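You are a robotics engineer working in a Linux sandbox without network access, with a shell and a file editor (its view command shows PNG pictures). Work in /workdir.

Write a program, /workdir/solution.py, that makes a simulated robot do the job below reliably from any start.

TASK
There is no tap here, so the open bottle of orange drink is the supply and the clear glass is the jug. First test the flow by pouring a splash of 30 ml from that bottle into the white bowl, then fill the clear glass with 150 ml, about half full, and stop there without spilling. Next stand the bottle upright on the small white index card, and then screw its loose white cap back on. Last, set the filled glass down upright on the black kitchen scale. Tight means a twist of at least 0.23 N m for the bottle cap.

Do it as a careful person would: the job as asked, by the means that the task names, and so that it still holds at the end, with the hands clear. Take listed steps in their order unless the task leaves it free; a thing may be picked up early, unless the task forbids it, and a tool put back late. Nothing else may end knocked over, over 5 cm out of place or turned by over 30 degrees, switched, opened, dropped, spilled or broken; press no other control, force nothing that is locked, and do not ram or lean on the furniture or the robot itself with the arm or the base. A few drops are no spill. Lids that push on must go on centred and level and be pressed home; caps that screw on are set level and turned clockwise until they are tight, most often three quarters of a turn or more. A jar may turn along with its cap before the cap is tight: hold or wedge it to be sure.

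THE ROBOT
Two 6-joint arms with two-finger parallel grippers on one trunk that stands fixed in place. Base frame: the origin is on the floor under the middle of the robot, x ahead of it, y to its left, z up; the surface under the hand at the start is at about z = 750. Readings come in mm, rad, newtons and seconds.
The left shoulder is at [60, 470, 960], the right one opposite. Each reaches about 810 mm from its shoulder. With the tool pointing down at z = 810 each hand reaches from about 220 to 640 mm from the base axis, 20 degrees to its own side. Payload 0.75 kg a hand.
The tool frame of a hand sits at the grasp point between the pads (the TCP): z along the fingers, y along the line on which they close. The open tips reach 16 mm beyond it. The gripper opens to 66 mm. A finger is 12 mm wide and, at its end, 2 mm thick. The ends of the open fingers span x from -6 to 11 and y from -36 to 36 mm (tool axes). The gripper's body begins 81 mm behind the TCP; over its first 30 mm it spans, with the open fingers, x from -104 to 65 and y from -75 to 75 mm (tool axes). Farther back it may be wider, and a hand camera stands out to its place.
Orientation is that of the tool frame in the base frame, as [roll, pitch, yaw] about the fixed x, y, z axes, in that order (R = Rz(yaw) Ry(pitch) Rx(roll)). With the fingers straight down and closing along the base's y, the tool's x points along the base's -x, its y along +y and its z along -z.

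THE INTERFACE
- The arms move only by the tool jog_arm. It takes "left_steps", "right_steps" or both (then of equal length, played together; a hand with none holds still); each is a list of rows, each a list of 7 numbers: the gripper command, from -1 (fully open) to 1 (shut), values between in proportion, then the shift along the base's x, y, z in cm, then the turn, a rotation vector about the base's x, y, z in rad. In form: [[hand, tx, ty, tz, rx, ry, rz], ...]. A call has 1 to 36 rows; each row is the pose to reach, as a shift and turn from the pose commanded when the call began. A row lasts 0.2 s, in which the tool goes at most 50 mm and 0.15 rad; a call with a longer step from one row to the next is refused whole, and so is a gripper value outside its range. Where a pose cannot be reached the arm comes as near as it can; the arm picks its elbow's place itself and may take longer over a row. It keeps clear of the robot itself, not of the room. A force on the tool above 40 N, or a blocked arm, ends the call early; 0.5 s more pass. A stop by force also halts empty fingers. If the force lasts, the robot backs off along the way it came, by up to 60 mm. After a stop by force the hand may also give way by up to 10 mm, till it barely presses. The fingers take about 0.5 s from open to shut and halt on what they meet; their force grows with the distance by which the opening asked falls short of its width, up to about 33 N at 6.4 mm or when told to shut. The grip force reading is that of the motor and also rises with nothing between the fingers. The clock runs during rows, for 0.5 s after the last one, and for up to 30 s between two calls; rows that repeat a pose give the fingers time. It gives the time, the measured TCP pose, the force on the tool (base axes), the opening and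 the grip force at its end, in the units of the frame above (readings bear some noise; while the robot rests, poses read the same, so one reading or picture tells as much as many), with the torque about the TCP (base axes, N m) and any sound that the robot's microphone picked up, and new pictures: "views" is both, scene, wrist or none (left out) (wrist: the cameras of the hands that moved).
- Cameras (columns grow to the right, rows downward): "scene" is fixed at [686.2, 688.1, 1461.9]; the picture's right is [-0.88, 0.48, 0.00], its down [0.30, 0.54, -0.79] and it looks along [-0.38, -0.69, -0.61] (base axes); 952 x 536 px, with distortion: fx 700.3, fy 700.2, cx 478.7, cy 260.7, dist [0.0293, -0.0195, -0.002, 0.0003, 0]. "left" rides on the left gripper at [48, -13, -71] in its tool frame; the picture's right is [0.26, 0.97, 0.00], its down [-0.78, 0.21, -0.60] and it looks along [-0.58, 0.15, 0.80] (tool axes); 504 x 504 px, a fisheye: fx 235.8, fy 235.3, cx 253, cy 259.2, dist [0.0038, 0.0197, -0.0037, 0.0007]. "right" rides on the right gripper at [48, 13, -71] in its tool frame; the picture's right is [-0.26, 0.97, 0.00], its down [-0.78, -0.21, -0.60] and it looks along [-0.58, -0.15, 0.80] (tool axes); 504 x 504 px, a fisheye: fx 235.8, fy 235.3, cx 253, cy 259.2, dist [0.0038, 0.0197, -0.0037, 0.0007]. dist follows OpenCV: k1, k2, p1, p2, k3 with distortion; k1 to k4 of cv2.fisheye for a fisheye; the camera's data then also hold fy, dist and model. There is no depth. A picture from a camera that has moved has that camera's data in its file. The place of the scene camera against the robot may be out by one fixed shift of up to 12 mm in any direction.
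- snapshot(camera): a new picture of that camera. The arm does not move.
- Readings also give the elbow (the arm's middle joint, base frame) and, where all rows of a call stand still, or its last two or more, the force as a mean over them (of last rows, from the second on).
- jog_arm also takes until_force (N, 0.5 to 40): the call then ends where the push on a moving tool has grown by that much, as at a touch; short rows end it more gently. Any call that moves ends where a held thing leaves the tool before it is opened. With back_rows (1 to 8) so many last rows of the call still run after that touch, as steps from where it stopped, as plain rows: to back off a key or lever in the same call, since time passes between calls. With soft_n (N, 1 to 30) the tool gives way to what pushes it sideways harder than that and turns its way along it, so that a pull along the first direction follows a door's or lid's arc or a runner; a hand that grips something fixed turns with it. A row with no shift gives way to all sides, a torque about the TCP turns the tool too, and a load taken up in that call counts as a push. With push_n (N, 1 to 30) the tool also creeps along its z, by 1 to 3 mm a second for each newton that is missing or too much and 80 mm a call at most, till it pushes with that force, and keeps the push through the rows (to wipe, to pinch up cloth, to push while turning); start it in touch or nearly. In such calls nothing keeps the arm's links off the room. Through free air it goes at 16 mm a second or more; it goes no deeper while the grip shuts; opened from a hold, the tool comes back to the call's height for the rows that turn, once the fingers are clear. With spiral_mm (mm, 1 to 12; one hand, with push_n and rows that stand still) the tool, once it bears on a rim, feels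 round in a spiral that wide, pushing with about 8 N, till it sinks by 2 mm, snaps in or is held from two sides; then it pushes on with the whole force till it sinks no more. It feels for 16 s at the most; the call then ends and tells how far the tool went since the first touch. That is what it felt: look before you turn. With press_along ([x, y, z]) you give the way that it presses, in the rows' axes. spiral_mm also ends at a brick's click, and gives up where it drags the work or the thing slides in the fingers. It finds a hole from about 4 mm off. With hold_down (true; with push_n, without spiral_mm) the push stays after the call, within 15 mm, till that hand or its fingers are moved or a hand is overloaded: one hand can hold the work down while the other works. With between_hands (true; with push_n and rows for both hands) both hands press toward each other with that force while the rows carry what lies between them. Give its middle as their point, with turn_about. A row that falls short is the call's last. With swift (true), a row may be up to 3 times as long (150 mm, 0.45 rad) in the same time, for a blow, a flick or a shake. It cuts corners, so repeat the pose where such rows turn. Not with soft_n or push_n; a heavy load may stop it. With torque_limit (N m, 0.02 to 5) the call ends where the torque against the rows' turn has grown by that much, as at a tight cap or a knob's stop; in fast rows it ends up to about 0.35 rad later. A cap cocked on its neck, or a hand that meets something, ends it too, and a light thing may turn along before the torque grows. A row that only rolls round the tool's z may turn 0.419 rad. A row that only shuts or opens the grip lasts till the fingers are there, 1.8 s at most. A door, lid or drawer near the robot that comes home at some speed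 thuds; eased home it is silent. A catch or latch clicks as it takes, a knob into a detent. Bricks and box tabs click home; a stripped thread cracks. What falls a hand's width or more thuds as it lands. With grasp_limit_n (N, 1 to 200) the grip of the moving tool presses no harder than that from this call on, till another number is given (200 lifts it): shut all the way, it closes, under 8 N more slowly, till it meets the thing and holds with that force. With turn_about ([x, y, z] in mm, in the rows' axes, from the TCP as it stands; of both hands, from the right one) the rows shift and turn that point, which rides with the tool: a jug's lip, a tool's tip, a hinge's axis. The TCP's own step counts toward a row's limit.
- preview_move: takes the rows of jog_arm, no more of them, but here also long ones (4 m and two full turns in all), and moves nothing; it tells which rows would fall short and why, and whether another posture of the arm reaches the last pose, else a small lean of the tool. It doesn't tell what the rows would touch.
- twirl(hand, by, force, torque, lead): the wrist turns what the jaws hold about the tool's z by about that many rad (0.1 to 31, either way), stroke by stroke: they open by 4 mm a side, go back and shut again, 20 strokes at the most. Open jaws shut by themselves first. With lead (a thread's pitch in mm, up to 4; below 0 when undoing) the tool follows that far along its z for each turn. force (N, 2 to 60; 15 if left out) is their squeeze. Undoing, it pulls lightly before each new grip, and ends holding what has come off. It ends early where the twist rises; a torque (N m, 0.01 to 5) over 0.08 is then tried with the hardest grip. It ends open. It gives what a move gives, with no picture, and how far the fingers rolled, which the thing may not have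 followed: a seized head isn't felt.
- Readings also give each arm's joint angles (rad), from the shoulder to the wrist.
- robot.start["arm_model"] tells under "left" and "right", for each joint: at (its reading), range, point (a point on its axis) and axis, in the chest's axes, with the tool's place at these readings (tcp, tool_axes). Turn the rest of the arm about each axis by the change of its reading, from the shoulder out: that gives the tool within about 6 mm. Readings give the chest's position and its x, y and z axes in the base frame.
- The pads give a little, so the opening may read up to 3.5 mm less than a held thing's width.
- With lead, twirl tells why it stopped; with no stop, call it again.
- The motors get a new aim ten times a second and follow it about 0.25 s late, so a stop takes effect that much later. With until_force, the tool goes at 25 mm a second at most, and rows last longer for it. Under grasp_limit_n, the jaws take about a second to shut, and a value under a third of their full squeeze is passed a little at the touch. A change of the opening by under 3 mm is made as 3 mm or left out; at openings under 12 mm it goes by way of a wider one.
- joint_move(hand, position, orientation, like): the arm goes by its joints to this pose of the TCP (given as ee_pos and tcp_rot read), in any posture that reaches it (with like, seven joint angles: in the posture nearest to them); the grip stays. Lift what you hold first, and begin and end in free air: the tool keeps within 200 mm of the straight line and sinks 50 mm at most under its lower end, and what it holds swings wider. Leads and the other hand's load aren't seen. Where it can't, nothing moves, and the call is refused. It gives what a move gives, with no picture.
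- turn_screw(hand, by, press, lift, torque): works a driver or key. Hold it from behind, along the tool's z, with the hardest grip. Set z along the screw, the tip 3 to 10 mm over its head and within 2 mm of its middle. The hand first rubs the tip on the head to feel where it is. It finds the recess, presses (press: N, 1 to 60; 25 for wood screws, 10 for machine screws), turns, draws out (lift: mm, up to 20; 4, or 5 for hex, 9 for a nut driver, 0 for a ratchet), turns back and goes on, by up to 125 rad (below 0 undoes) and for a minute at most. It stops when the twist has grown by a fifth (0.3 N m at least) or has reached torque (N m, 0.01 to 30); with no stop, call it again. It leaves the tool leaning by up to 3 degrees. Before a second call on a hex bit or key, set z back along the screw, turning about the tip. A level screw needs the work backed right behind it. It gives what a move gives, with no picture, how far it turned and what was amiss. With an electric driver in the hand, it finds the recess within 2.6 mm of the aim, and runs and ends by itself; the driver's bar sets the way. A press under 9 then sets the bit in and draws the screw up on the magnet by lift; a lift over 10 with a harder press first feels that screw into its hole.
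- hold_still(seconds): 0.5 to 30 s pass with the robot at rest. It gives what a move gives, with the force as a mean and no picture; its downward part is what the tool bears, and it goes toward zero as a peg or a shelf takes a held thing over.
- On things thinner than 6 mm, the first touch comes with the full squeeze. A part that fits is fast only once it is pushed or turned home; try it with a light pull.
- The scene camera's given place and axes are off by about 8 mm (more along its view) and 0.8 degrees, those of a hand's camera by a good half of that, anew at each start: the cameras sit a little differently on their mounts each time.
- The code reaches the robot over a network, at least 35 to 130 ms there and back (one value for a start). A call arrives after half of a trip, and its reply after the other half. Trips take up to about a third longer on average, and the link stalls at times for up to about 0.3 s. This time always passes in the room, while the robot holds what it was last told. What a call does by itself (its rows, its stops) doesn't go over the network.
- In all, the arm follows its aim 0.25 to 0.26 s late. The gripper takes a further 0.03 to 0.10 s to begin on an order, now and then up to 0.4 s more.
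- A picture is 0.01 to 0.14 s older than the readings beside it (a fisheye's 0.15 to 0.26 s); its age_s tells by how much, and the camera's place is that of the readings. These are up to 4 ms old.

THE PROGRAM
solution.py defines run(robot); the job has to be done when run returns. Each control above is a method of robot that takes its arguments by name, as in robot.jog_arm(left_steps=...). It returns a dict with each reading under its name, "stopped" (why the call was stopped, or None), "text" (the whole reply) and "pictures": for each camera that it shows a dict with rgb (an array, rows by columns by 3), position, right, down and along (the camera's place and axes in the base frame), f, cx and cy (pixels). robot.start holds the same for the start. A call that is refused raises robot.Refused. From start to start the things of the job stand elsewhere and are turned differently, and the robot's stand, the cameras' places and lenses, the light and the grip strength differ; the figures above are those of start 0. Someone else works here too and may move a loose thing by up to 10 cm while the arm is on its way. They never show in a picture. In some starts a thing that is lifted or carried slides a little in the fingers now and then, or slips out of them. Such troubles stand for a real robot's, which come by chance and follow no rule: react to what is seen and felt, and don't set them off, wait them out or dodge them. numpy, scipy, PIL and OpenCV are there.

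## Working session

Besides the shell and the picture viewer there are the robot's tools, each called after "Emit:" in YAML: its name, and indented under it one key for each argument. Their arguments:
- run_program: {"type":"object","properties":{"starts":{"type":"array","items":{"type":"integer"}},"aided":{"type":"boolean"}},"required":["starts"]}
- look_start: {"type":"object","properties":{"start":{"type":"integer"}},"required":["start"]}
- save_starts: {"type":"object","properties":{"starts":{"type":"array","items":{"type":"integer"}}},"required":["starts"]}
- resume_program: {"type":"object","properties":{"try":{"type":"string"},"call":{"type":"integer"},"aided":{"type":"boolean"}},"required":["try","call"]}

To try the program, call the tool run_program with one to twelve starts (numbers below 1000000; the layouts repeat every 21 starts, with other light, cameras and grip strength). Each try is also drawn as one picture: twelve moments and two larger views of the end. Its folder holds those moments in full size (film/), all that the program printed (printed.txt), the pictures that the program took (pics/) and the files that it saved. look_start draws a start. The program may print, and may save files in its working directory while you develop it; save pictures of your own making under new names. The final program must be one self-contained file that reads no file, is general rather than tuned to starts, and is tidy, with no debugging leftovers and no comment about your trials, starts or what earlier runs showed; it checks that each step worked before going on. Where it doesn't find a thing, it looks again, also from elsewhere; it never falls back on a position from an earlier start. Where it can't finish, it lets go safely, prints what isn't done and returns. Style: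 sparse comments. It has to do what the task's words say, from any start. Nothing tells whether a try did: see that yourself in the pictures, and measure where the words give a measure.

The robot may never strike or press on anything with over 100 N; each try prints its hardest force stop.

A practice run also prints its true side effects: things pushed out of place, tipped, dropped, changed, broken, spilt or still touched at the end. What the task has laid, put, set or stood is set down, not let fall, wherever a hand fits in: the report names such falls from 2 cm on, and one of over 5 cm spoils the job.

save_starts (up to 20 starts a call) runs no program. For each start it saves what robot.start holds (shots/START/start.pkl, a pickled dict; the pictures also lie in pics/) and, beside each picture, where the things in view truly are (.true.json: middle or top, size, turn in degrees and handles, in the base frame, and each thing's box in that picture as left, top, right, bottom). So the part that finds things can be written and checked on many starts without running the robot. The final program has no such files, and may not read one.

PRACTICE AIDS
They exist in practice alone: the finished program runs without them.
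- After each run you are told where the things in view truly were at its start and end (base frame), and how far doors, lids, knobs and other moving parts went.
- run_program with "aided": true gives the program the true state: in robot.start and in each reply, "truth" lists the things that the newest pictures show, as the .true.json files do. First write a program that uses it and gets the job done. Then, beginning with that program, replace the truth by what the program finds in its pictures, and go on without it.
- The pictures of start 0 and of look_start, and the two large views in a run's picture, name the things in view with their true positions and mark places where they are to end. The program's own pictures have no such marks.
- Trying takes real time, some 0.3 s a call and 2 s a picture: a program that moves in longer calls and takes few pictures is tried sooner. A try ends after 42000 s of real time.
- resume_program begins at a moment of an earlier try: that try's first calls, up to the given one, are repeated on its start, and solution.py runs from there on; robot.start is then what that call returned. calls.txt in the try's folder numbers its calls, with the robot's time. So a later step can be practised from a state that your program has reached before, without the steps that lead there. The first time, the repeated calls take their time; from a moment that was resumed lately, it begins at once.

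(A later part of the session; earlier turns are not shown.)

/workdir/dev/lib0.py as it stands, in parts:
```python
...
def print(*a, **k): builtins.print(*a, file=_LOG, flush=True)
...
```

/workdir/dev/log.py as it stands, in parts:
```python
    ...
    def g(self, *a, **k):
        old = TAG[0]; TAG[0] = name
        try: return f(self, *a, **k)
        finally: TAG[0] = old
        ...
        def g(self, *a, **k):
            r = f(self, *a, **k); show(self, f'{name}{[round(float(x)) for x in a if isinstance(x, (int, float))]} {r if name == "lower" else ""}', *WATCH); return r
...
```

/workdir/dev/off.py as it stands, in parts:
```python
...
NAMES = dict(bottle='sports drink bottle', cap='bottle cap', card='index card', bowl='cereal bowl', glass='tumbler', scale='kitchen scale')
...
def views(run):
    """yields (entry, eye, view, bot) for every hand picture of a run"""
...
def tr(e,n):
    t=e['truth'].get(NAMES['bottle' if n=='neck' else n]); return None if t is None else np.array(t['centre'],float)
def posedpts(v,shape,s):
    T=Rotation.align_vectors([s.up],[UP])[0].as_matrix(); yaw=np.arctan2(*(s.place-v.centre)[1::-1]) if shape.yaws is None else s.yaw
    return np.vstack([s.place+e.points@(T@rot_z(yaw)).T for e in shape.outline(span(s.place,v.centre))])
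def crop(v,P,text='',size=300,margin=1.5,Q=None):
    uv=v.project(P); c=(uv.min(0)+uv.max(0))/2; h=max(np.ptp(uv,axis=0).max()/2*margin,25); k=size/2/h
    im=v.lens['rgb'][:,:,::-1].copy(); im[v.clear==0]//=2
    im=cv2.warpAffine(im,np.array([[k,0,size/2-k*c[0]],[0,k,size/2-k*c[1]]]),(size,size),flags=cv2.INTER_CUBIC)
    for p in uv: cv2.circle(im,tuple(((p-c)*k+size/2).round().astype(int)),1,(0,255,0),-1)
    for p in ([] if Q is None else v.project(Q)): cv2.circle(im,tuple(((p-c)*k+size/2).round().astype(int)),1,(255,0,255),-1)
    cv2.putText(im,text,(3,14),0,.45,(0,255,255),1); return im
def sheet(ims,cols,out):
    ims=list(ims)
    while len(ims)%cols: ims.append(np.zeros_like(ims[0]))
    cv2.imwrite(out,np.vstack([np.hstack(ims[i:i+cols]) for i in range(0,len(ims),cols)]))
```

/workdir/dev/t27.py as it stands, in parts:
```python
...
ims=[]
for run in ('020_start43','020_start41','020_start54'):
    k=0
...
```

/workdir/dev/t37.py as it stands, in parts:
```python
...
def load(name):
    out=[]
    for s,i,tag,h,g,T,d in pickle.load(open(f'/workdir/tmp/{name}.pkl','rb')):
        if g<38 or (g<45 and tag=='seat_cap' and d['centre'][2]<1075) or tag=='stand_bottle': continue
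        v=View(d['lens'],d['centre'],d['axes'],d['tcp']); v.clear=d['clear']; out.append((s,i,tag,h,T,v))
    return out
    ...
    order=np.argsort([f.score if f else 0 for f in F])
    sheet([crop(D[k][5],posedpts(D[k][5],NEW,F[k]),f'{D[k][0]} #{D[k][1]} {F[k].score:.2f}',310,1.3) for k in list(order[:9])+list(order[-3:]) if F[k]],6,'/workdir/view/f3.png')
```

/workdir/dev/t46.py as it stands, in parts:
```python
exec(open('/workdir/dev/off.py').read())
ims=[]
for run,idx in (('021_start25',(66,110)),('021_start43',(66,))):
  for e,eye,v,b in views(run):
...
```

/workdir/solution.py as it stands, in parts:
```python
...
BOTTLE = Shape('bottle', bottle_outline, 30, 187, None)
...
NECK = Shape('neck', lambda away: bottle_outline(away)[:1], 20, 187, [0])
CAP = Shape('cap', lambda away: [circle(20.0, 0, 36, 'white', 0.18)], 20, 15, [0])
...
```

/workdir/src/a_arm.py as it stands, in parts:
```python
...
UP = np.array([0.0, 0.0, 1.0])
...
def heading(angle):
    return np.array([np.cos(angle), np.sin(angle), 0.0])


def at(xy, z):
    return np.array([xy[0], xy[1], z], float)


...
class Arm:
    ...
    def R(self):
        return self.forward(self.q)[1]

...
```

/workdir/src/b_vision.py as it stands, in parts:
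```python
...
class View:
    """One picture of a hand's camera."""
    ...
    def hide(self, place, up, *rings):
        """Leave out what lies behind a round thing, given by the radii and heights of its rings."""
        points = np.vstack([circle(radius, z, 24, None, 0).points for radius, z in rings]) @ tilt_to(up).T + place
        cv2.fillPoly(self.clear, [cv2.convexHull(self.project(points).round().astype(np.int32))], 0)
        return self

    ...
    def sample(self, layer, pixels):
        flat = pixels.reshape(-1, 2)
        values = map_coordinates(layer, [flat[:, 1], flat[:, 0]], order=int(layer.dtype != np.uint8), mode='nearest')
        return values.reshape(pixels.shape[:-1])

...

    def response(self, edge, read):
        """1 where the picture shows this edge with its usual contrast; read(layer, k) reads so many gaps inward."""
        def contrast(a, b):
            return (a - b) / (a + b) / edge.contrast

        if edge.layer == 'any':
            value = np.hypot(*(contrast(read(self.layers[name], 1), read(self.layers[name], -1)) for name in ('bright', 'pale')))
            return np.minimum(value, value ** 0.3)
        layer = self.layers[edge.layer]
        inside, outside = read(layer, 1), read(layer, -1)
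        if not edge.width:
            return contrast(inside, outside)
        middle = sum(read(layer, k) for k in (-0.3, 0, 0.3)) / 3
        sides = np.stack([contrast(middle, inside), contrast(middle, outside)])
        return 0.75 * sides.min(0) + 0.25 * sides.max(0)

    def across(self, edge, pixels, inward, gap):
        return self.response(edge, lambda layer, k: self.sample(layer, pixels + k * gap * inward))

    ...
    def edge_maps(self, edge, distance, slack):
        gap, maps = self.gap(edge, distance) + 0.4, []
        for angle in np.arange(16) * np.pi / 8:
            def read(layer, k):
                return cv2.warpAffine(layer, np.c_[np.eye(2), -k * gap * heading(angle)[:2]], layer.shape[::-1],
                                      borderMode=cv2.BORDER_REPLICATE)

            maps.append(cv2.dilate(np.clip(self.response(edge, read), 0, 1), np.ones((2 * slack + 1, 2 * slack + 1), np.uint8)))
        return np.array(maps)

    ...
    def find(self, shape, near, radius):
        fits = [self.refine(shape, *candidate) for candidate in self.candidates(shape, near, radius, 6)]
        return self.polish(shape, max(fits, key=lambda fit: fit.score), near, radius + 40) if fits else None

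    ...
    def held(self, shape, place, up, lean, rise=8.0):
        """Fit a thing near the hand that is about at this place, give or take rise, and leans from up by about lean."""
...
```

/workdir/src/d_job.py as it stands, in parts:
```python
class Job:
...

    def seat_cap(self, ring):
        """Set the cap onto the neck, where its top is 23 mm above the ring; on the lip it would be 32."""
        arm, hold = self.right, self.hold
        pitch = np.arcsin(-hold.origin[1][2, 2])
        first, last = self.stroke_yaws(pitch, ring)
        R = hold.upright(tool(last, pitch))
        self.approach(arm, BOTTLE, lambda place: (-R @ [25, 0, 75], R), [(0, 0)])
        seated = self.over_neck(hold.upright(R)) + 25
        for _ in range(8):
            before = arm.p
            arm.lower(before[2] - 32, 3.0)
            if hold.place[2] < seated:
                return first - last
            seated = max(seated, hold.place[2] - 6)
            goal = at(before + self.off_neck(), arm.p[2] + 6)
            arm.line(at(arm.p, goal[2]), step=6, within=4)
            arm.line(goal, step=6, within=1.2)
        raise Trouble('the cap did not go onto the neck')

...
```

```bash
cd /workdir; cat > dev/t47.py <<'E'
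exec(open('/workdir/dev/off.py').read())
ims=[]
for run in ['021_start41','021_start25','021_start49','021_start56','020_start43','020_start41','020_start54','019_start22']:
    n=0
    for e,eye,v,b in views(run):
        if e['tag']=='seat_cap' and eye.arm.name=='right':
            T=at(tr(e,'bottle'),939); a=eye.arm; capv=v.held(CAP,a.p+a.R@[5,0,10]+UP*0,UP,.1)
            cap=e['truth'][NAMES['cap']]['centre']; rel=T-(np.array(cap)+[0,0,7.5])
            f=v.find(BOTTLE,T+[5,5,0],60); g=v.find(NECK,T+[5,5,0],35)
            print(run,e['i'],'capfit',round(capv.score,2),'bottle',round(f.score,2),f.place-capv.place-rel,np.degrees(f.up[:2]),'neck',round(g.score,2),g.place-capv.place-rel,'above',-rel[2])
            if n==0: ims.append(crop(v,posedpts(v,BOTTLE,f),f'{run} {f.score:.2f} {g.score:.2f}',440,1.5,posedpts(v,NECK,g)))
            n+=1
            if n>1: break
sheet(ims,4,'/workdir/view/f3.png')
E
time python3 dev/t47.py
```

```text
021_start41 564 capfit 0.86 bottle 0.71 [-1.09  0.4  -8.  ] [ 2.04 -0.38] neck 0.81 [-0.9   0.7  -6.35] above 74.5
021_start41 569 capfit 0.86 bottle 0.78 [-0.36 -0.68  3.58] [-0.58  2.05] neck 0.81 [-0.17 -0.85  3.23] above 32.5
021_start25 492 capfit 0.83 bottle 0.71 [ 0.8  -5.    0.54] [-0.13 -1.16] neck 0.84 [ 0.92 -5.03 -0.4 ] above 65.5
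021_start25 496 capfit 0.85 bottle 0.54 [ 4.12 -3.66 -4.81] [-1.35 -4.07] neck 0.47 [-28.51 -11.47 -10.21] above 38.5
021_start49 462 capfit 0.88 bottle 0.72 [12.02 -3.63  2.32] [-2.64  3.84] neck 0.93 [10.16 -3.45  3.64] above 75.5
021_start49 465 capfit 0.87 bottle 0.76 [ 7.05 -1.85  0.47] [-0.79  3.89] neck 0.91 [ 6.53 -2.05  0.95] above 39.5
021_start56 451 capfit 0.88 bottle 0.71 [ 8.6  -4.35  0.46] [-1.45  4.99] neck 0.94 [ 8.13 -4.2   1.5 ] above 74.5
021_start56 455 capfit 0.88 bottle 0.49 [-12.63  60.2    4.16] [ 2.97 -1.76] neck 0.6 [ 2.89 -0.35  6.32] above 37.5
020_start43 160 capfit 0.88 bottle 0.69 [2.41 2.04 1.16] [-1.52 -4.58] neck 0.8 [2.54 2.23 0.27] above 70.5
020_start43 164 capfit 0.88 bottle 0.35 [-17.53   8.23 -10.77] [-0.89  0.97] neck 0.48 [-17.66   8.14 -10.07] above 36.5
020_start41 182 capfit 0.8 bottle 0.91 [ 1.32  2.55 -8.35] [ 2.34 -0.52] neck 0.99 [ 0.91  2.19 -6.63] above 76.5
020_start41 187 capfit 0.83 bottle 0.45 [ 1.63 63.23 -7.51] [2.77 3.98] neck 0.5 [-23.49   2.1   13.17] above 32.5
020_start54 171 capfit 0.87 bottle 0.78 [  0.02   7.91 -10.82] [-0.35 -3.38] neck 0.83 [ 0.47  5.1  -8.35] above 67.5
020_start54 173 capfit 0.87 bottle 0.4 [ 7.14 59.18 -9.74] [1.95 0.2 ] neck 0.52 [-20.21   7.57   6.09] above 34.5
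019_start22 113 capfit 0.88 bottle 0.85 [ 0.96  2.91 -1.17] [-2.67 -0.41] neck 0.99 [ 0.89  2.92 -0.2 ] above 70.5
019_start22 116 capfit 0.85 bottle 0.38 [-23.67  -5.19 -13.44] [0.26 0.42] neck 0.46 [-15.55  -5.35 -10.79] above 39.5
real	0m38.454s
user	0m40.969s
sys	0m0.532s
```

View /workdir/view/f3.png

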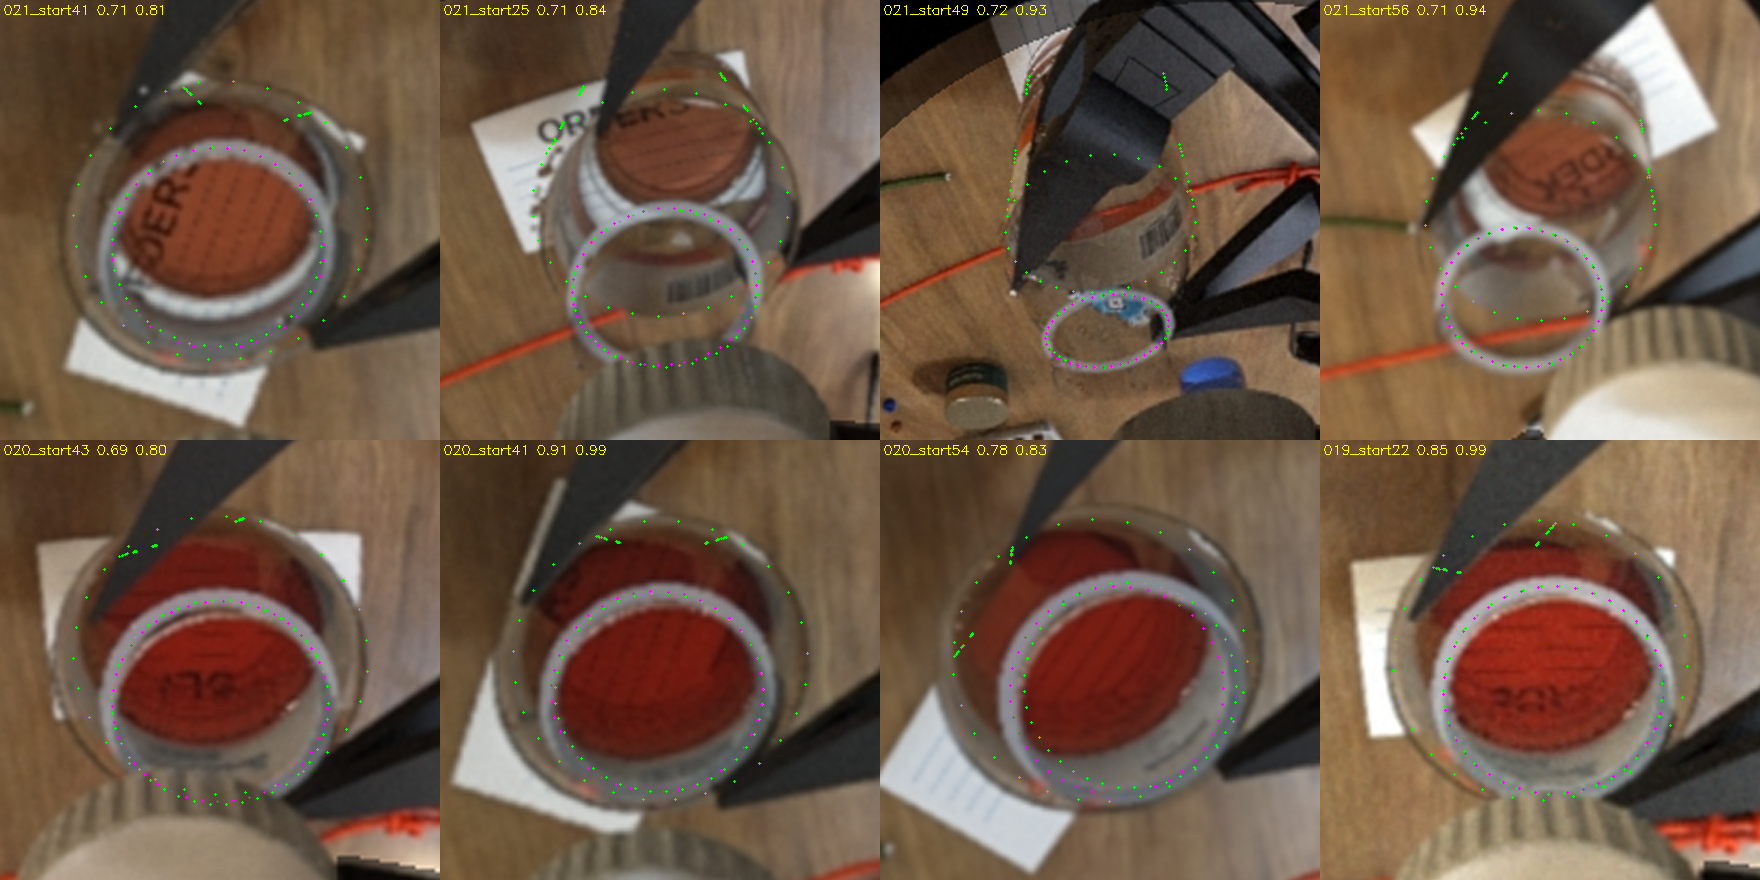

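```bash
cd /workdir; python3 - <<'E'
p='/workdir/src/b_vision.py'; s=open(p).read()
s=s.replace('''    def response(self, edge, read):
        """1 where the picture shows this edge with its usual contrast; read(layer, k) reads so many gaps inward."""''','''    def response(self, edge, gap, read):
        """1 where the picture shows this edge with its usual contrast; read(layer, k) reads k pixels inward."""''')
s=s.replace("contrast(read(self.layers[name], 1), read(self.layers[name], -1))","contrast(read(self.layers[name], gap), read(self.layers[name], -gap))")
s=s.replace("inside, outside = read(layer, 1), read(layer, -1)","inside, outside = read(layer, gap), read(layer, -gap)")
s=s.replace("middle = sum(read(layer, k) for k in (-0.3, 0, 0.3)) / 3","middle = sum(read(layer, k * (gap - 1.3)) for k in (-0.7, -0.25, 0.25, 0.7)) / 4")
s=s.replace("return self.response(edge, lambda layer, k: self.sample(layer, pixels + k * gap * inward))","return self.response(edge, gap, lambda layer, k: self.sample(layer, pixels + k * inward))")
s=s.replace("-k * gap * heading(angle)[:2]]","-k * heading(angle)[:2]]")
s=s.replace("self.response(edge, read)","self.response(edge, gap, read)")
open(p,'w').write(s)
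E
cat > dev/t48.py <<'E'
exec(open('/workdir/dev/off.py').read())
import os
if not os.path.exists('/workdir/tmp/seat.pkl'):
  D=[]
  for run in ['021_start41','021_start25','021_start49','021_start56','020_start43','020_start41','020_start54','019_start22','019_start24','018_start22','018_start24']:
    n=0
    for e,eye,v,b in views(run):
        if e['tag']=='seat_cap' and eye.arm.name=='right' and n<5:
            n+=1; D.append((run,e['i'],{k:v.__dict__[k] for k in('lens','centre','axes','tcp','clear')},eye.arm.p,eye.arm.R,e['truth'][NAMES['cap']],e['truth'][NAMES['bottle']]))
  pickle.dump(D,open('/workdir/tmp/seat.pkl','wb'))
for run,i,d,p,R,cap,bot in pickle.load(open('/workdir/tmp/seat.pkl','rb')):
    v=View(d['lens'],d['centre'],d['axes'],d['tcp']); v.clear=d['clear'].copy()
    capv=v.held(CAP,p+R@[5,0,10],UP,.1); ct=np.array(cap['centre'])+[0,0,7.5]; T=np.array(bot['centre'])+[0,0,85]; rel=T-ct
    v.hide(capv.place,capv.up,(21,0),(21,-15)); out=[]
    for dz in (-8,0,8):
        g=v.held(NECK,capv.place+rel+[2,2,dz],UP,.03,20); out+=[f'{g.score:.2f}',(g.place-capv.place-rel).round()]
    print(run[1:3],run[9:],i,'above',-rel[2],*out)
E
time python3 dev/t48.py
```

```text
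21 41 564 above 74.5 0.77 [-1.  1. -6.] 0.76 [ -1.   1. -10.] 0.75 [ -1.   1. -10.]
21 41 569 above 32.5 0.85 [ 0. -0.  0.] 0.85 [ 0. -0.  0.] 0.84 [ 0. -0.  0.]
21 25 492 above 63.5 0.92 [ 2. -5. -4.] 0.91 [ 1. -5. -3.] 0.90 [ 1. -5. -2.]
21 25 496 above 36.5 0.78 [ 2. -4. -2.] 0.78 [ 2. -4. -2.] 0.78 [ 2. -4. -2.]
21 25 498 above 38.5 0.82 [ 2. -5. -2.] 0.82 [ 1. -5. -2.] 0.82 [ 2. -5. -2.]
21 25 505 above 32.5 0.80 [-0. -5.  3.] 0.78 [ 1. -5. -1.] 0.78 [ 2. -5. -1.]
21 49 462 above 75.5 0.43 [-3. -2. -6.] 1.00 [ 8. -3.  5.] 1.00 [ 8. -3.  5.]
21 49 465 above 39.5 0.98 [ 7. -1. -0.] 1.00 [ 7. -2.  1.] 1.00 [ 7. -2.  1.]
21 49 469 above 36.5 0.86 [ 8. -1. -0.] 0.96 [ 7. -2.  1.] 0.95 [ 7. -2.  1.]
21 49 474 above 39.5 0.97 [ 7. -2.  0.] 1.00 [ 7. -2.  1.] 1.00 [ 7. -2.  1.]
21 49 481 above 35.5 0.44 [  4.   2. -23.] 0.94 [ 7. -2.  2.] 0.94 [ 7. -2.  2.]
21 56 451 above 73.5 0.94 [ 6. -3.  4.] 0.94 [ 6. -3.  4.] 0.94 [ 6. -3.  4.]
21 56 455 above 36.5 0.78 [ 3. -0.  4.] 0.78 [ 3. -0.  4.] 0.78 [ 3. -1.  4.]
21 56 460 above 43.5 0.83 [ 3. -1.  2.] 0.83 [ 3. -1.  2.] 0.83 [ 3. -1.  3.]
21 56 469 above 31.5 0.77 [ 5.  0. -0.] 0.77 [5. 0. 0.] 0.77 [ 5.  0. -0.]
21 56 478 above 31.5 0.78 [ 5. -0. -0.] 0.78 [ 4. -0.  0.] 0.78 [ 4. -0.  0.]
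20 43 160 above 70.5 0.90 [3. 2. 0.] 0.90 [3. 2. 0.] 0.90 [3. 2. 0.]
20 43 164 above 36.5 0.66 [-0.  1.  5.] 0.66 [-0.  0.  6.] 0.66 [-0.  0.  6.]
20 43 166 above 41.5 0.77 [ 1.  1. -1.] 0.77 [ 1.  1. -1.] 0.77 [ 1.  1. -1.]
20 43 171 above 38.5 0.66 [-0.  0.  4.] 0.66 [-1.  0.  5.] 0.66 [-0.  0.  3.]
20 43 173 above 43.5 0.73 [1. 1. 1.] 0.73 [1. 1. 1.] 0.73 [1. 1. 1.]
20 41 182 above 75.5 0.98 [ 1.  2. -8.] 0.98 [ 1.  2. -8.] 0.98 [ 1.  2. -8.]
20 41 187 above 32.5 0.77 [ 0. -0. -0.] 0.77 [ 0. -0. -0.] 0.77 [ 0. -0.  0.]
20 41 192 above 38.5 0.68 [-0.  1.  0.] 0.66 [-1.  1.  2.] 0.63 [-1.  1.  4.]
20 41 197 above 40.5 0.66 [-1. -0.  2.] 0.68 [-3. -0.  9.] 0.68 [-3. -0. 12.]
20 41 199 above 39.5 0.71 [ 0.  0. -1.] 0.71 [0. 0. 1.] 0.71 [-1.  0.  5.]
20 54 171 above 67.5 0.80 [  1.   5. -11.] 0.79 [  1.   5. -11.] 0.79 [  1.   5. -11.]
20 54 173 above 34.5 0.73 [ 3.  2. -3.] 0.73 [ 3.  2. -3.] 0.73 [ 3.  2. -3.]
20 54 185 above 25.5 0.63 [-3.  1.  8.] 0.57 [-2.  1.  6.] 0.60 [-4.  1. 10.]
19 22 113 above 70.5 0.97 [ 1.  3. -0.] 0.97 [ 1.  3. -0.] 0.97 [ 1.  3. -0.]
19 22 116 above 39.5 0.68 [2. 1. 0.] 0.68 [0. 1. 6.] 0.68 [1. 1. 4.]
19 22 121 above 41.5 0.75 [1. 1. 1.] 0.75 [1. 1. 1.] 0.75 [1. 1. 1.]
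19 22 123 above 41.5 0.73 [-1. -0.  5.] 0.75 [-1. -0.  5.] 0.73 [-1. -0.  5.]
19 24 119 above 79.5 1.00 [1. 1. 2.] 1.00 [1. 1. 2.] 1.00 [1. 1. 2.]
19 24 123 above 35.5 0.86 [2. 1. 2.] 0.86 [2. 1. 3.] 0.86 [2. 1. 2.]
19 24 125 above 41.5 0.92 [1. 1. 2.] 0.92 [1. 1. 2.] 0.92 [2. 1. 2.]
19 24 129 above 41.5 0.93 [2. 1. 2.] 0.93 [1. 1. 2.] 0.93 [2. 1. 2.]
19 24 131 above 39.5 0.90 [2. 0. 1.] 0.90 [2. 0. 1.] 0.90 [2. 0. 1.]
real	0m45.019s
user	0m44.718s
sys	0m0.492s
```

```bash
cd /workdir; wc -l src/*.py dev/*.py | tail -80; cat src/a_arm.py
```

```text
     5 dev/build.py
    36 dev/cam.py
    17 dev/crop.py
    15 dev/e1.py
    11 dev/e2.py
    17 dev/e3.py
    21 dev/e4.py
    15 dev/e5.py
    38 dev/e6.py
    66 dev/e7.py
    54 dev/e8.py
    51 dev/f1.py
    21 dev/f2.py
    15 dev/f3.py
    36 dev/f4.py
    46 dev/f5.py
    74 dev/fake.py
    25 dev/fakepour.py
    25 dev/fitk.py
    33 dev/harness.py
    18 dev/lay.py
   196 dev/lib0.py
    50 dev/log.py
    10 dev/mont.py
    50 dev/off.py
    19 dev/plot.py
    14 dev/sheet.py
     5 dev/short.py
     6 dev/t1.py
    24 dev/t10.py
    64 dev/t11.py
    21 dev/t12.py
    10 dev/t13.py
    28 dev/t14.py
     9 dev/t15.py
    16 dev/t16.py
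     9 dev/t17.py
    13 dev/t18.py
    14 dev/t19.py
     7 dev/t2.py
    12 dev/t20.py
    22 dev/t21.py
    14 dev/t22.py
     7 dev/t23.py
     7 dev/t24.py
    18 dev/t25.py
     8 dev/t26.py
    13 dev/t27.py
    13 dev/t28.py
     9 dev/t29.py
     6 dev/t3.py
    11 dev/t30.py
    10 dev/t31.py
    26 dev/t32.py
    14 dev/t33.py
     9 dev/t34.py
     9 dev/t35.py
    10 dev/t36.py
    22 dev/t37.py
    12 dev/t38.py
    10 dev/t39.py
     9 dev/t4.py
     9 dev/t40.py
    18 dev/t41.py
    31 dev/t42.py
    12 dev/t43.py
    14 dev/t44.py
    17 dev/t45.py
    10 dev/t46.py
    14 dev/t47.py
    17 dev/t48.py
    21 dev/t5.py
     9 dev/t6.py
    18 dev/t7.py
    22 dev/t8.py
    20 dev/t9.py
    14 dev/tab.py
     8 dev/trace.py
     9 dev/trace2.py
  3166 total
"""Pour 30 ml into the bowl and 150 ml into the glass, cap the bottle on the card, set the glass on the scale.

Lengths are in mm and angles in rad, in the base frame, unless a name says otherwise.
"""
import re
from collections import namedtuple
from contextlib import suppress

import cv2
import numpy as np
from scipy.ndimage import map_coordinates
from scipy.spatial.transform import Rotation

TABLE = 750.0
UP = np.array([0.0, 0.0, 1.0])


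class Trouble(Exception):
    """A step did not work and could not be mended."""


class Lost(Trouble):
    """A held thing has left the fingers."""


class Slid(Trouble):
    """A held thing has slid so far that it has to be gripped anew."""


def rot(vector):
    return Rotation.from_rotvec(np.array(vector, float)).as_matrix()


def rotvec(matrix):
    return Rotation.from_matrix(matrix).as_rotvec()


def rot_y(angle):
    return rot([0, angle, 0])


def rot_z(angle):
    return rot([0, 0, angle])


def tilt_to(up):
    return Rotation.align_vectors([up], [UP])[0].as_matrix()


def heading(angle):
    return np.array([np.cos(angle), np.sin(angle), 0.0])


def at(xy, z):
    return np.array([xy[0], xy[1], z], float)


def span(a, b):
    return float(np.hypot(a[0] - b[0], a[1] - b[1]))


def tool(yaw, pitch, roll=0.0):
    """Fingers along yaw, pitched below the horizontal; the camera is below at roll 0 and on top at roll pi."""
    z = heading(yaw) * np.cos(pitch) - UP * np.sin(pitch)
    y = heading(yaw + np.pi / 2)
    return np.stack([np.cross(y, z), y, z], 1) @ rot_z(roll)


def ease(count):
    u = np.arange(1, count + 1) / count
    return 0.6 * u + 0.4 * u * u * (3 - 2 * u)


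class Arm:
    """Moves one arm along joint paths, commanding ahead of each joint's sag and friction."""

    UPPER, KINK, FORE, HAND = np.hypot(60, 300), np.arctan2(60, 300), 300.0, 199.7
    LOW = np.array([-3.0, -1.8, 0.3, -3.0, 0.06, -2.9])
    HIGH = np.array([3.0, 1.215, 3.05, 3.0, 2.17, 2.9])
    STIFFNESS = np.array([145e3, 220e3])
    EASY_REACH = 545.0
    CLEAR = TABLE + 235
    PARKED = np.array([0.1, 0.1, 1.3, 0.0, 1.7, 0.0])
    BALLS = np.array([[x, 0, -96] for x in (-84, -50, 0, 45)] + [[48, 0, -87], [0, 0, -150], [0, 0, -200]]
                     + [[3, s * y, z] for y, z in ((30, -96), (56, -96), (44, -50), (38, -22), (34, 4)) for s in (-1, 1)])
    RADII = np.array([22.0] * 13 + [15.0] * 2 + [9.0] * 2)

    def __init__(self, bot, name):
        self.bot, self.name = bot, name
        self.side = 1.0 if name == 'right' else -1.0
        start = bot.state
        self.shoulder = np.array(start['chest position']) + start['arm_model'][name]['point'][1]
        self.sag = np.array([0.0, 0.025, 0.006, 0.0, 0.003, 0.0])
        self.friction = np.array([0.003, 0.021, 0.008, 0.003, 0.006, 0.003])
        self.aim, self.aim_known = self.q, False
        self.grip = -1.0
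        self.load = 0.0
        self.held_width = None

    def read(self, what):
        return np.array(self.bot.state[f'{self.name}_{what}'], float)

    @property
    def q(self):
        return np.delete(self.read('joint angles'), 2)

    @property
    def p(self):
        return self.forward(self.q)[0]

    @property
    def R(self):
        return self.forward(self.q)[1]

    @property
    def opening(self):
        return float(self.read('grip_width'))

    def forward(self, q):
        base = rot_z(self.side * q[0])
        fore = base @ rot_y(q[1] + q[2])
        elbow = self.shoulder + base @ rot_y(q[1]) @ [60, 0, 300]
        R = fore @ rot_z(self.side * q[3]) @ rot_y(q[4]) @ rot_z(self.side * q[5])
        return elbow + fore[:, 2] * self.FORE + R[:, 2] * self.HAND, R, elbow

    def inverse(self, p, R):
        w = p - R[:, 2] * self.HAND - self.shoulder
        cos = np.clip((w @ w - self.UPPER ** 2 - self.FORE ** 2) / (2 * self.UPPER * self.FORE), -1, 1)
        bend = np.arccos(cos)
        lift = np.arctan2(np.hypot(w[0], w[1]), w[2]) - np.arctan2(self.FORE * np.sin(bend), self.UPPER + self.FORE * cos)
        return self.with_wrist([self.side * np.arctan2(w[1], w[0]), lift - self.KINK, bend + self.KINK], R)

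    def with_wrist(self, q, R):
        M = (rot_z(self.side * q[0]) @ rot_y(q[1] + q[2])).T @ R
        wrist = [self.side * np.arctan2(M[1, 2], M[0, 2]), np.arccos(np.clip(M[2, 2], -1, 1)),
                 self.side * np.arctan2(M[2, 1], -M[2, 0])]
        return np.r_[q[:3], wrist]

    def bearing(self, p):
        return float(np.arctan2(p[1] - self.shoulder[1], p[0] - self.shoulder[0]))

    def reach(self, p, R):
        return float(np.linalg.norm(p - R[:, 2] * self.HAND - self.shoulder))

    def can(self, p, R, reach=EASY_REACH):
        q, spare = self.inverse(p, R), np.array([0, 0, 0, 0.15, 0.12, 0.15])
        return self.reach(p, R) <= reach and bool(np.all(q > self.LOW + spare) and np.all(q < self.HIGH - spare))

    def lowest(self, p, R):
        return ((p + self.BALLS @ R.T)[:, 2] - self.RADII).min()

    def room(self, p, R, place, radius, top):
        """The gap between the hand and an upright cylinder."""
        balls = p + self.BALLS @ R.T
        aside = np.hypot(balls[:, 0] - place[0], balls[:, 1] - place[1]) - radius
        return float((np.hypot(np.maximum(aside, 0), np.maximum(balls[:, 2] - top, 0)) - self.RADII).min())

    def room_to(self, p, R, other_p, other_R):
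        """The gap between the two hands in these poses."""
        mine, theirs = p + self.BALLS @ R.T, other_p + self.BALLS @ other_R.T
        return float((np.linalg.norm(mine[:, None] - theirs, axis=2) - self.RADII[:, None] - self.RADII).min())

    def yielding(self, q, force):
        """How far the joints give way to a downward force on the tool."""
        p, _, elbow = self.forward(q)
        levers = np.array([span(p, self.shoulder), span(p, self.shoulder) - span(elbow, self.shoulder)])
        return np.r_[0, force * levers / self.STIFFNESS, 0, 0, 0]

    def take_over(self):
        """Make the commanded pose a known one, as it is not at the start or after a stop of either arm."""
        self.aim = self.q - self.sag
        aim = self.aim - self.yielding(self.q, self.load)
        p, R, _ = self.forward(aim)
        with suppress(Trouble):
            self.bot.call('joint_move', hand=self.name, position=p.tolist(),
                          orientation=Rotation.from_matrix(R).as_euler('xyz').tolist(), like=self.read('joint angles').tolist())
            self.aim, self.aim_known = aim, True

    def send(self, aims, **options):
        """Command these joint angles, a row each; gives the reason for a stop, or None."""
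        rows, last = [], self.aim
        for aim in aims:
            (a, A, _), (b, B, _) = self.forward(last), self.forward(aim)
            count = int(max(np.linalg.norm(b - a) / 46, np.linalg.norm(rotvec(B @ A.T)) / 0.135)) + 1
            rows += [last + (aim - last) * (i + 1) / count for i in range(count)]
            last = aim
        for first in range(0, len(rows), 36):
            p0, R0, _ = self.forward(self.aim)
            poses = [self.forward(q) for q in rows[first:first + 36]]
            steps = [[self.grip, *((p - p0) / 10).tolist(), *rotvec(R @ R0.T).tolist()] for p, R, _ in poses]
            reply = self.bot.call('jog_arm', **{f'{self.name}_steps': steps}, **options)
            stopped = reply['stopped']
            short = reply.get(f'{self.name} hand out of reach, approached as far as the arm can') or ''
            done = int(re.findall(r'row (\d+)', short)[-1]) if 'would meet' in short else len(steps)
            self.aim = rows[first + done - 1]
            for arm in (self.bot.left, self.bot.right) if stopped else ():
                arm.aim, arm.aim_known = arm.q - arm.sag, False
            self.check_hold(stopped or '')
            if stopped or done < len(steps):
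                return stopped or short
        return None

    def check_hold(self, stopped):
        if self.held_width is None:
            return
        if 'held thing left' in stopped or self.opening < self.held_width - 10:
            raise Lost(f'the {self.name} hand lost what it held')
        if self.opening < self.held_width - 1.8:
            self.held_width = self.opening
            raise Slid(f'what the {self.name} hand holds has slid')

    def follow(self, path, press=0.0, learn=True, lean=0, rest=1, **options):
        """Follow joint angles. press: newtons downward; lean: the way that shoulder and elbow both push."""
        if not self.aim_known:
            self.take_over()
        start, way = self.q, np.zeros(6)
        passed, aims = start.copy(), []
        for q in path:
            moved = np.abs(q - passed) > 0.0012
            way[moved], passed[moved] = np.sign(q - passed)[moved], q[moved]
            if lean:
                way[1:3] = lean
            if press:
                way[1], way[2] = 1, way[2] or 1
            aim = q - self.sag - self.yielding(q, self.load - press) + way * self.friction
            aims.append(np.where(way == 0, self.aim, aim))
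        stopped = self.send(aims + aims[-1:] * rest, **options)
        if learn and self.aim_known and not stopped and not press:
            error = self.q - path[-1]
            valid = (way != 0) & ((np.abs(self.q - start) > 0.001) | (error * way < 0)) & (np.abs(error) < 0.04)
            self.sag += 0.55 * error * valid
            self.friction = np.maximum(self.friction - 0.25 * error * way * valid, 0.001)
        return stopped

    def straight(self, p, R, step, turn, about):
        p0, R0, _ = self.forward(self.q)
        w = rotvec(R @ R0.T)
        a, b = p0 + R0 @ about, p + R @ about
        path = []
        for u in ease(int(max(np.linalg.norm(b - a) / step, np.linalg.norm(w) / turn)) + 1):
            Ru = rot(w * u) @ R0
            path.append(self.inverse(a + (b - a) * u - Ru @ about, Ru))
        if np.any(path[-1] < self.LOW) or np.any(path[-1] > self.HIGH):
            raise Trouble(f'the {self.name} hand cannot reach {np.round(p).tolist()}')
        return path

    def line(self, p, R=None, step=25.0, turn=0.08, within=4.0, about=(0, 0, 0), **options):
        """A straight move through free air; step and turn are per row of 0.2 s."""
        R = self.R if R is None else R
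        for attempt in range(4):
            stopped = self.follow(self.straight(p, R, step, turn, np.array(about, float)), **options)
            if stopped:
                if attempt >= 2:
                    raise Trouble(f'the {self.name} arm was stopped: {stopped}')
                step, turn = step / 2, turn / 2
            elif np.linalg.norm(self.p - p) < within and np.linalg.norm(rotvec(R @ self.R.T)) < 0.01 * within:
                return
        if np.linalg.norm(self.p - p) > 15:
            raise Trouble(f'the {self.name} arm did not arrive')

    def raised(self, q):
        """These joint angles, with the shoulder turned up until the hand is above everything on the table."""
        q, R = np.array(q, float), self.forward(q)[1]
        for _ in range(4):
            p = self.forward(q)[0]
            missing = self.CLEAR - self.lowest(p, R)
            if missing > 0.5:
                q = self.with_wrist(q - [0, missing / span(p - R[:, 2] * self.HAND, self.shoulder), 0, 0, 0, 0], R)
        return q

    def swing(self, q, step=0.11, shape=np.array, **options):
        """A move by the joints; shape may alter the angles along the way."""
        for _ in range(3):
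            start = self.q
            path = [shape(start + (q - start) * u) for u in ease(int(np.abs(q - start).max() / step) + 1)]
            stopped = self.follow(path, **options)
            if not stopped:
                return
            step /= 2
        raise Trouble(f'the {self.name} arm was stopped: {stopped}')

    def lifted(self, q):
        """Like raised, but the wrist keeps its angles."""
        p, R, _ = self.forward(q)
        missing = max(self.CLEAR - self.lowest(p, R), 0)
        return q - [0, missing / max(span(p, self.shoulder), 150), 0, 0, 0, 0]

    def travel(self, q):
        """Up, over everything and down to these joint angles, with nothing in the hand that could spill."""
        up, over = self.raised(self.q), self.raised(q)
        if np.abs(up - self.q).max() > 0.005:
            self.swing(up, 0.06, lean=-1)
        self.draw_in(self.EASY_REACH)
        self.swing(over, shape=self.lifted)
        if np.abs(over - q).max() > 0.005:
            self.swing(q, 0.05)

    def park(self):
        self.travel(self.PARKED)

    def stretch(self, p, R):
        """Near full stretch, shoulder and elbow turning against each other read as a large force: go up and over."""
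        def level(q):
            return self.with_wrist(q, R)

        for _ in range(2):
            start, goal = self.q, self.inverse(p, R)
            goal = level(np.minimum(goal, self.HIGH))
            shoulder, elbow = (goal - start)[1:3]
            if shoulder * elbow < 0 and abs(elbow) > 0.02:
                over = level([goal[0], min(start[1], goal[1]), min(start[2], goal[2])])
                self.swing(over, 0.05, level, lean=-1)
                if self.q[1] - over[1] > 0.07:
                    raise Trouble(f'the {self.name} arm does not rise')
                shoulder = 1
            self.swing(goal, 0.04, level, lean=np.sign(shoulder))
            if np.linalg.norm(self.p - self.forward(goal)[0]) < 4:
                return

    def draw_in(self, reach, height=None):
        p, R = at(self.p, height or self.p[2]), self.R
        if self.reach(p, R) > reach + 10:
            wrist = p - R[:, 2] * self.HAND - self.shoulder
            self.stretch(p - at(wrist, 0) * (1 - np.sqrt(reach ** 2 - wrist[2] ** 2) / np.hypot(*wrist[:2])), R)
        elif height:
            self.line(p, step=18)

    def burden(self, q):
        """The shoulder's work, as a distance. Beyond about 590 it can hold the load but not raise it."""
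        p, R, _ = self.forward(q)
        return (p - R[:, 2] * (self.HAND - 98) - self.shoulder) @ heading(self.side * q[0]) + 39 * (self.load - 4.4)

    def pick_up(self, rise):
        """Lift straight up or, far out, by the elbow, which is strong enough at any distance."""
        R, top, path = self.R, self.p[2] + rise, [self.q]
        if self.burden(self.q) < 560:
            return self.line(at(self.p, top), step=6, within=6)
        for row in range(1, 30):
            if self.forward(path[-1])[0][2] < top:
                path.append(self.with_wrist(path[-1] - [0, 0, min(0.005 * row, 0.02), 0, 0, 0], R))
        self.follow(path, learn=False, lean=-1)

    def folded(self, turn, bearing):
        """The joint angles with the hand turned outward by so much and the TCP on this bearing."""
        q = self.with_wrist(self.q, rot_z(-self.side * turn) @ self.R)
        return q + [self.side * (bearing - self.bearing(self.forward(q)[0])), 0, 0, 0, 0, 0]

    def hoist(self, height, room):
        """Raise a load that hangs clear of the table, folding the hand in where the shoulder needs that.

        room(p) tells how free a place on the way is.
        """
        for limit in (572, 545, 520):
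            start = self.bearing(self.p)
            turn = next((turn for turn in np.arange(0, 1.6, 0.1) if self.burden(self.folded(turn, start)) < limit), 1.6)
            if turn:
                ways = [[self.folded(turn * u, start + aside * u) for u in ease(int(turn / 0.07) + 1)]
                        for aside in sorted(np.arange(-0.3, 0.31, 0.05), key=abs)]
                self.follow(max(ways, key=lambda way: sum(room(self.forward(q)[0]) for q in way)), learn=False, lean=-1)
            q, R = self.q, self.R
            self.follow([self.with_wrist(q - [0, rise, 0, 0, 0, 0], R) for rise in (0.01, 0.025, 0.04, 0.05)], learn=False, lean=-1)
            if q[1] - self.q[1] > 0.028:
                self.draw_in(505, height)
                return
        raise Trouble(f'the {self.name} arm cannot raise the load')

    def lower(self, floor, step=4.0):
        """Go down until something bears the hand, at most to this height; gives whether it did."""
        p, R = self.p, self.R
        for z in np.arange(p[2] - step, floor - step, -step):
            stopped = self.follow([self.inverse(at(p, z), R)], learn=False, lean=1)
            if stopped or self.p[2] - z > 7:
                self.relax()
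                return True
        return False

    def relax(self):
        """Stay here, pressing no more than the hand's load does."""
        self.send([self.q - self.sag] * 2)

    def set_opening(self, width, **options):
        self.grip = float(np.clip(1 - width / 33, -1, 1))
        self.send([self.aim] * 4, **options)
        return self.opening

    def release(self, width=66.0):
        self.held_width, self.load = None, 0.0
        self.set_opening(width)


class Bot:
    """The robot's newest readings and its two arms."""

    def __init__(self, robot):
        self.robot = robot
        self.state = dict(robot.start)
        self.left, self.right = Arm(self, 'left'), Arm(self, 'right')

    def call(self, control, **arguments):
        try:
            reply = getattr(self.robot, control)(**arguments)
        except self.robot.Refused as refusal:
            raise Trouble(f'{control} was refused: {refusal}') from refusal
        self.state.update(reply)
        return reply
```

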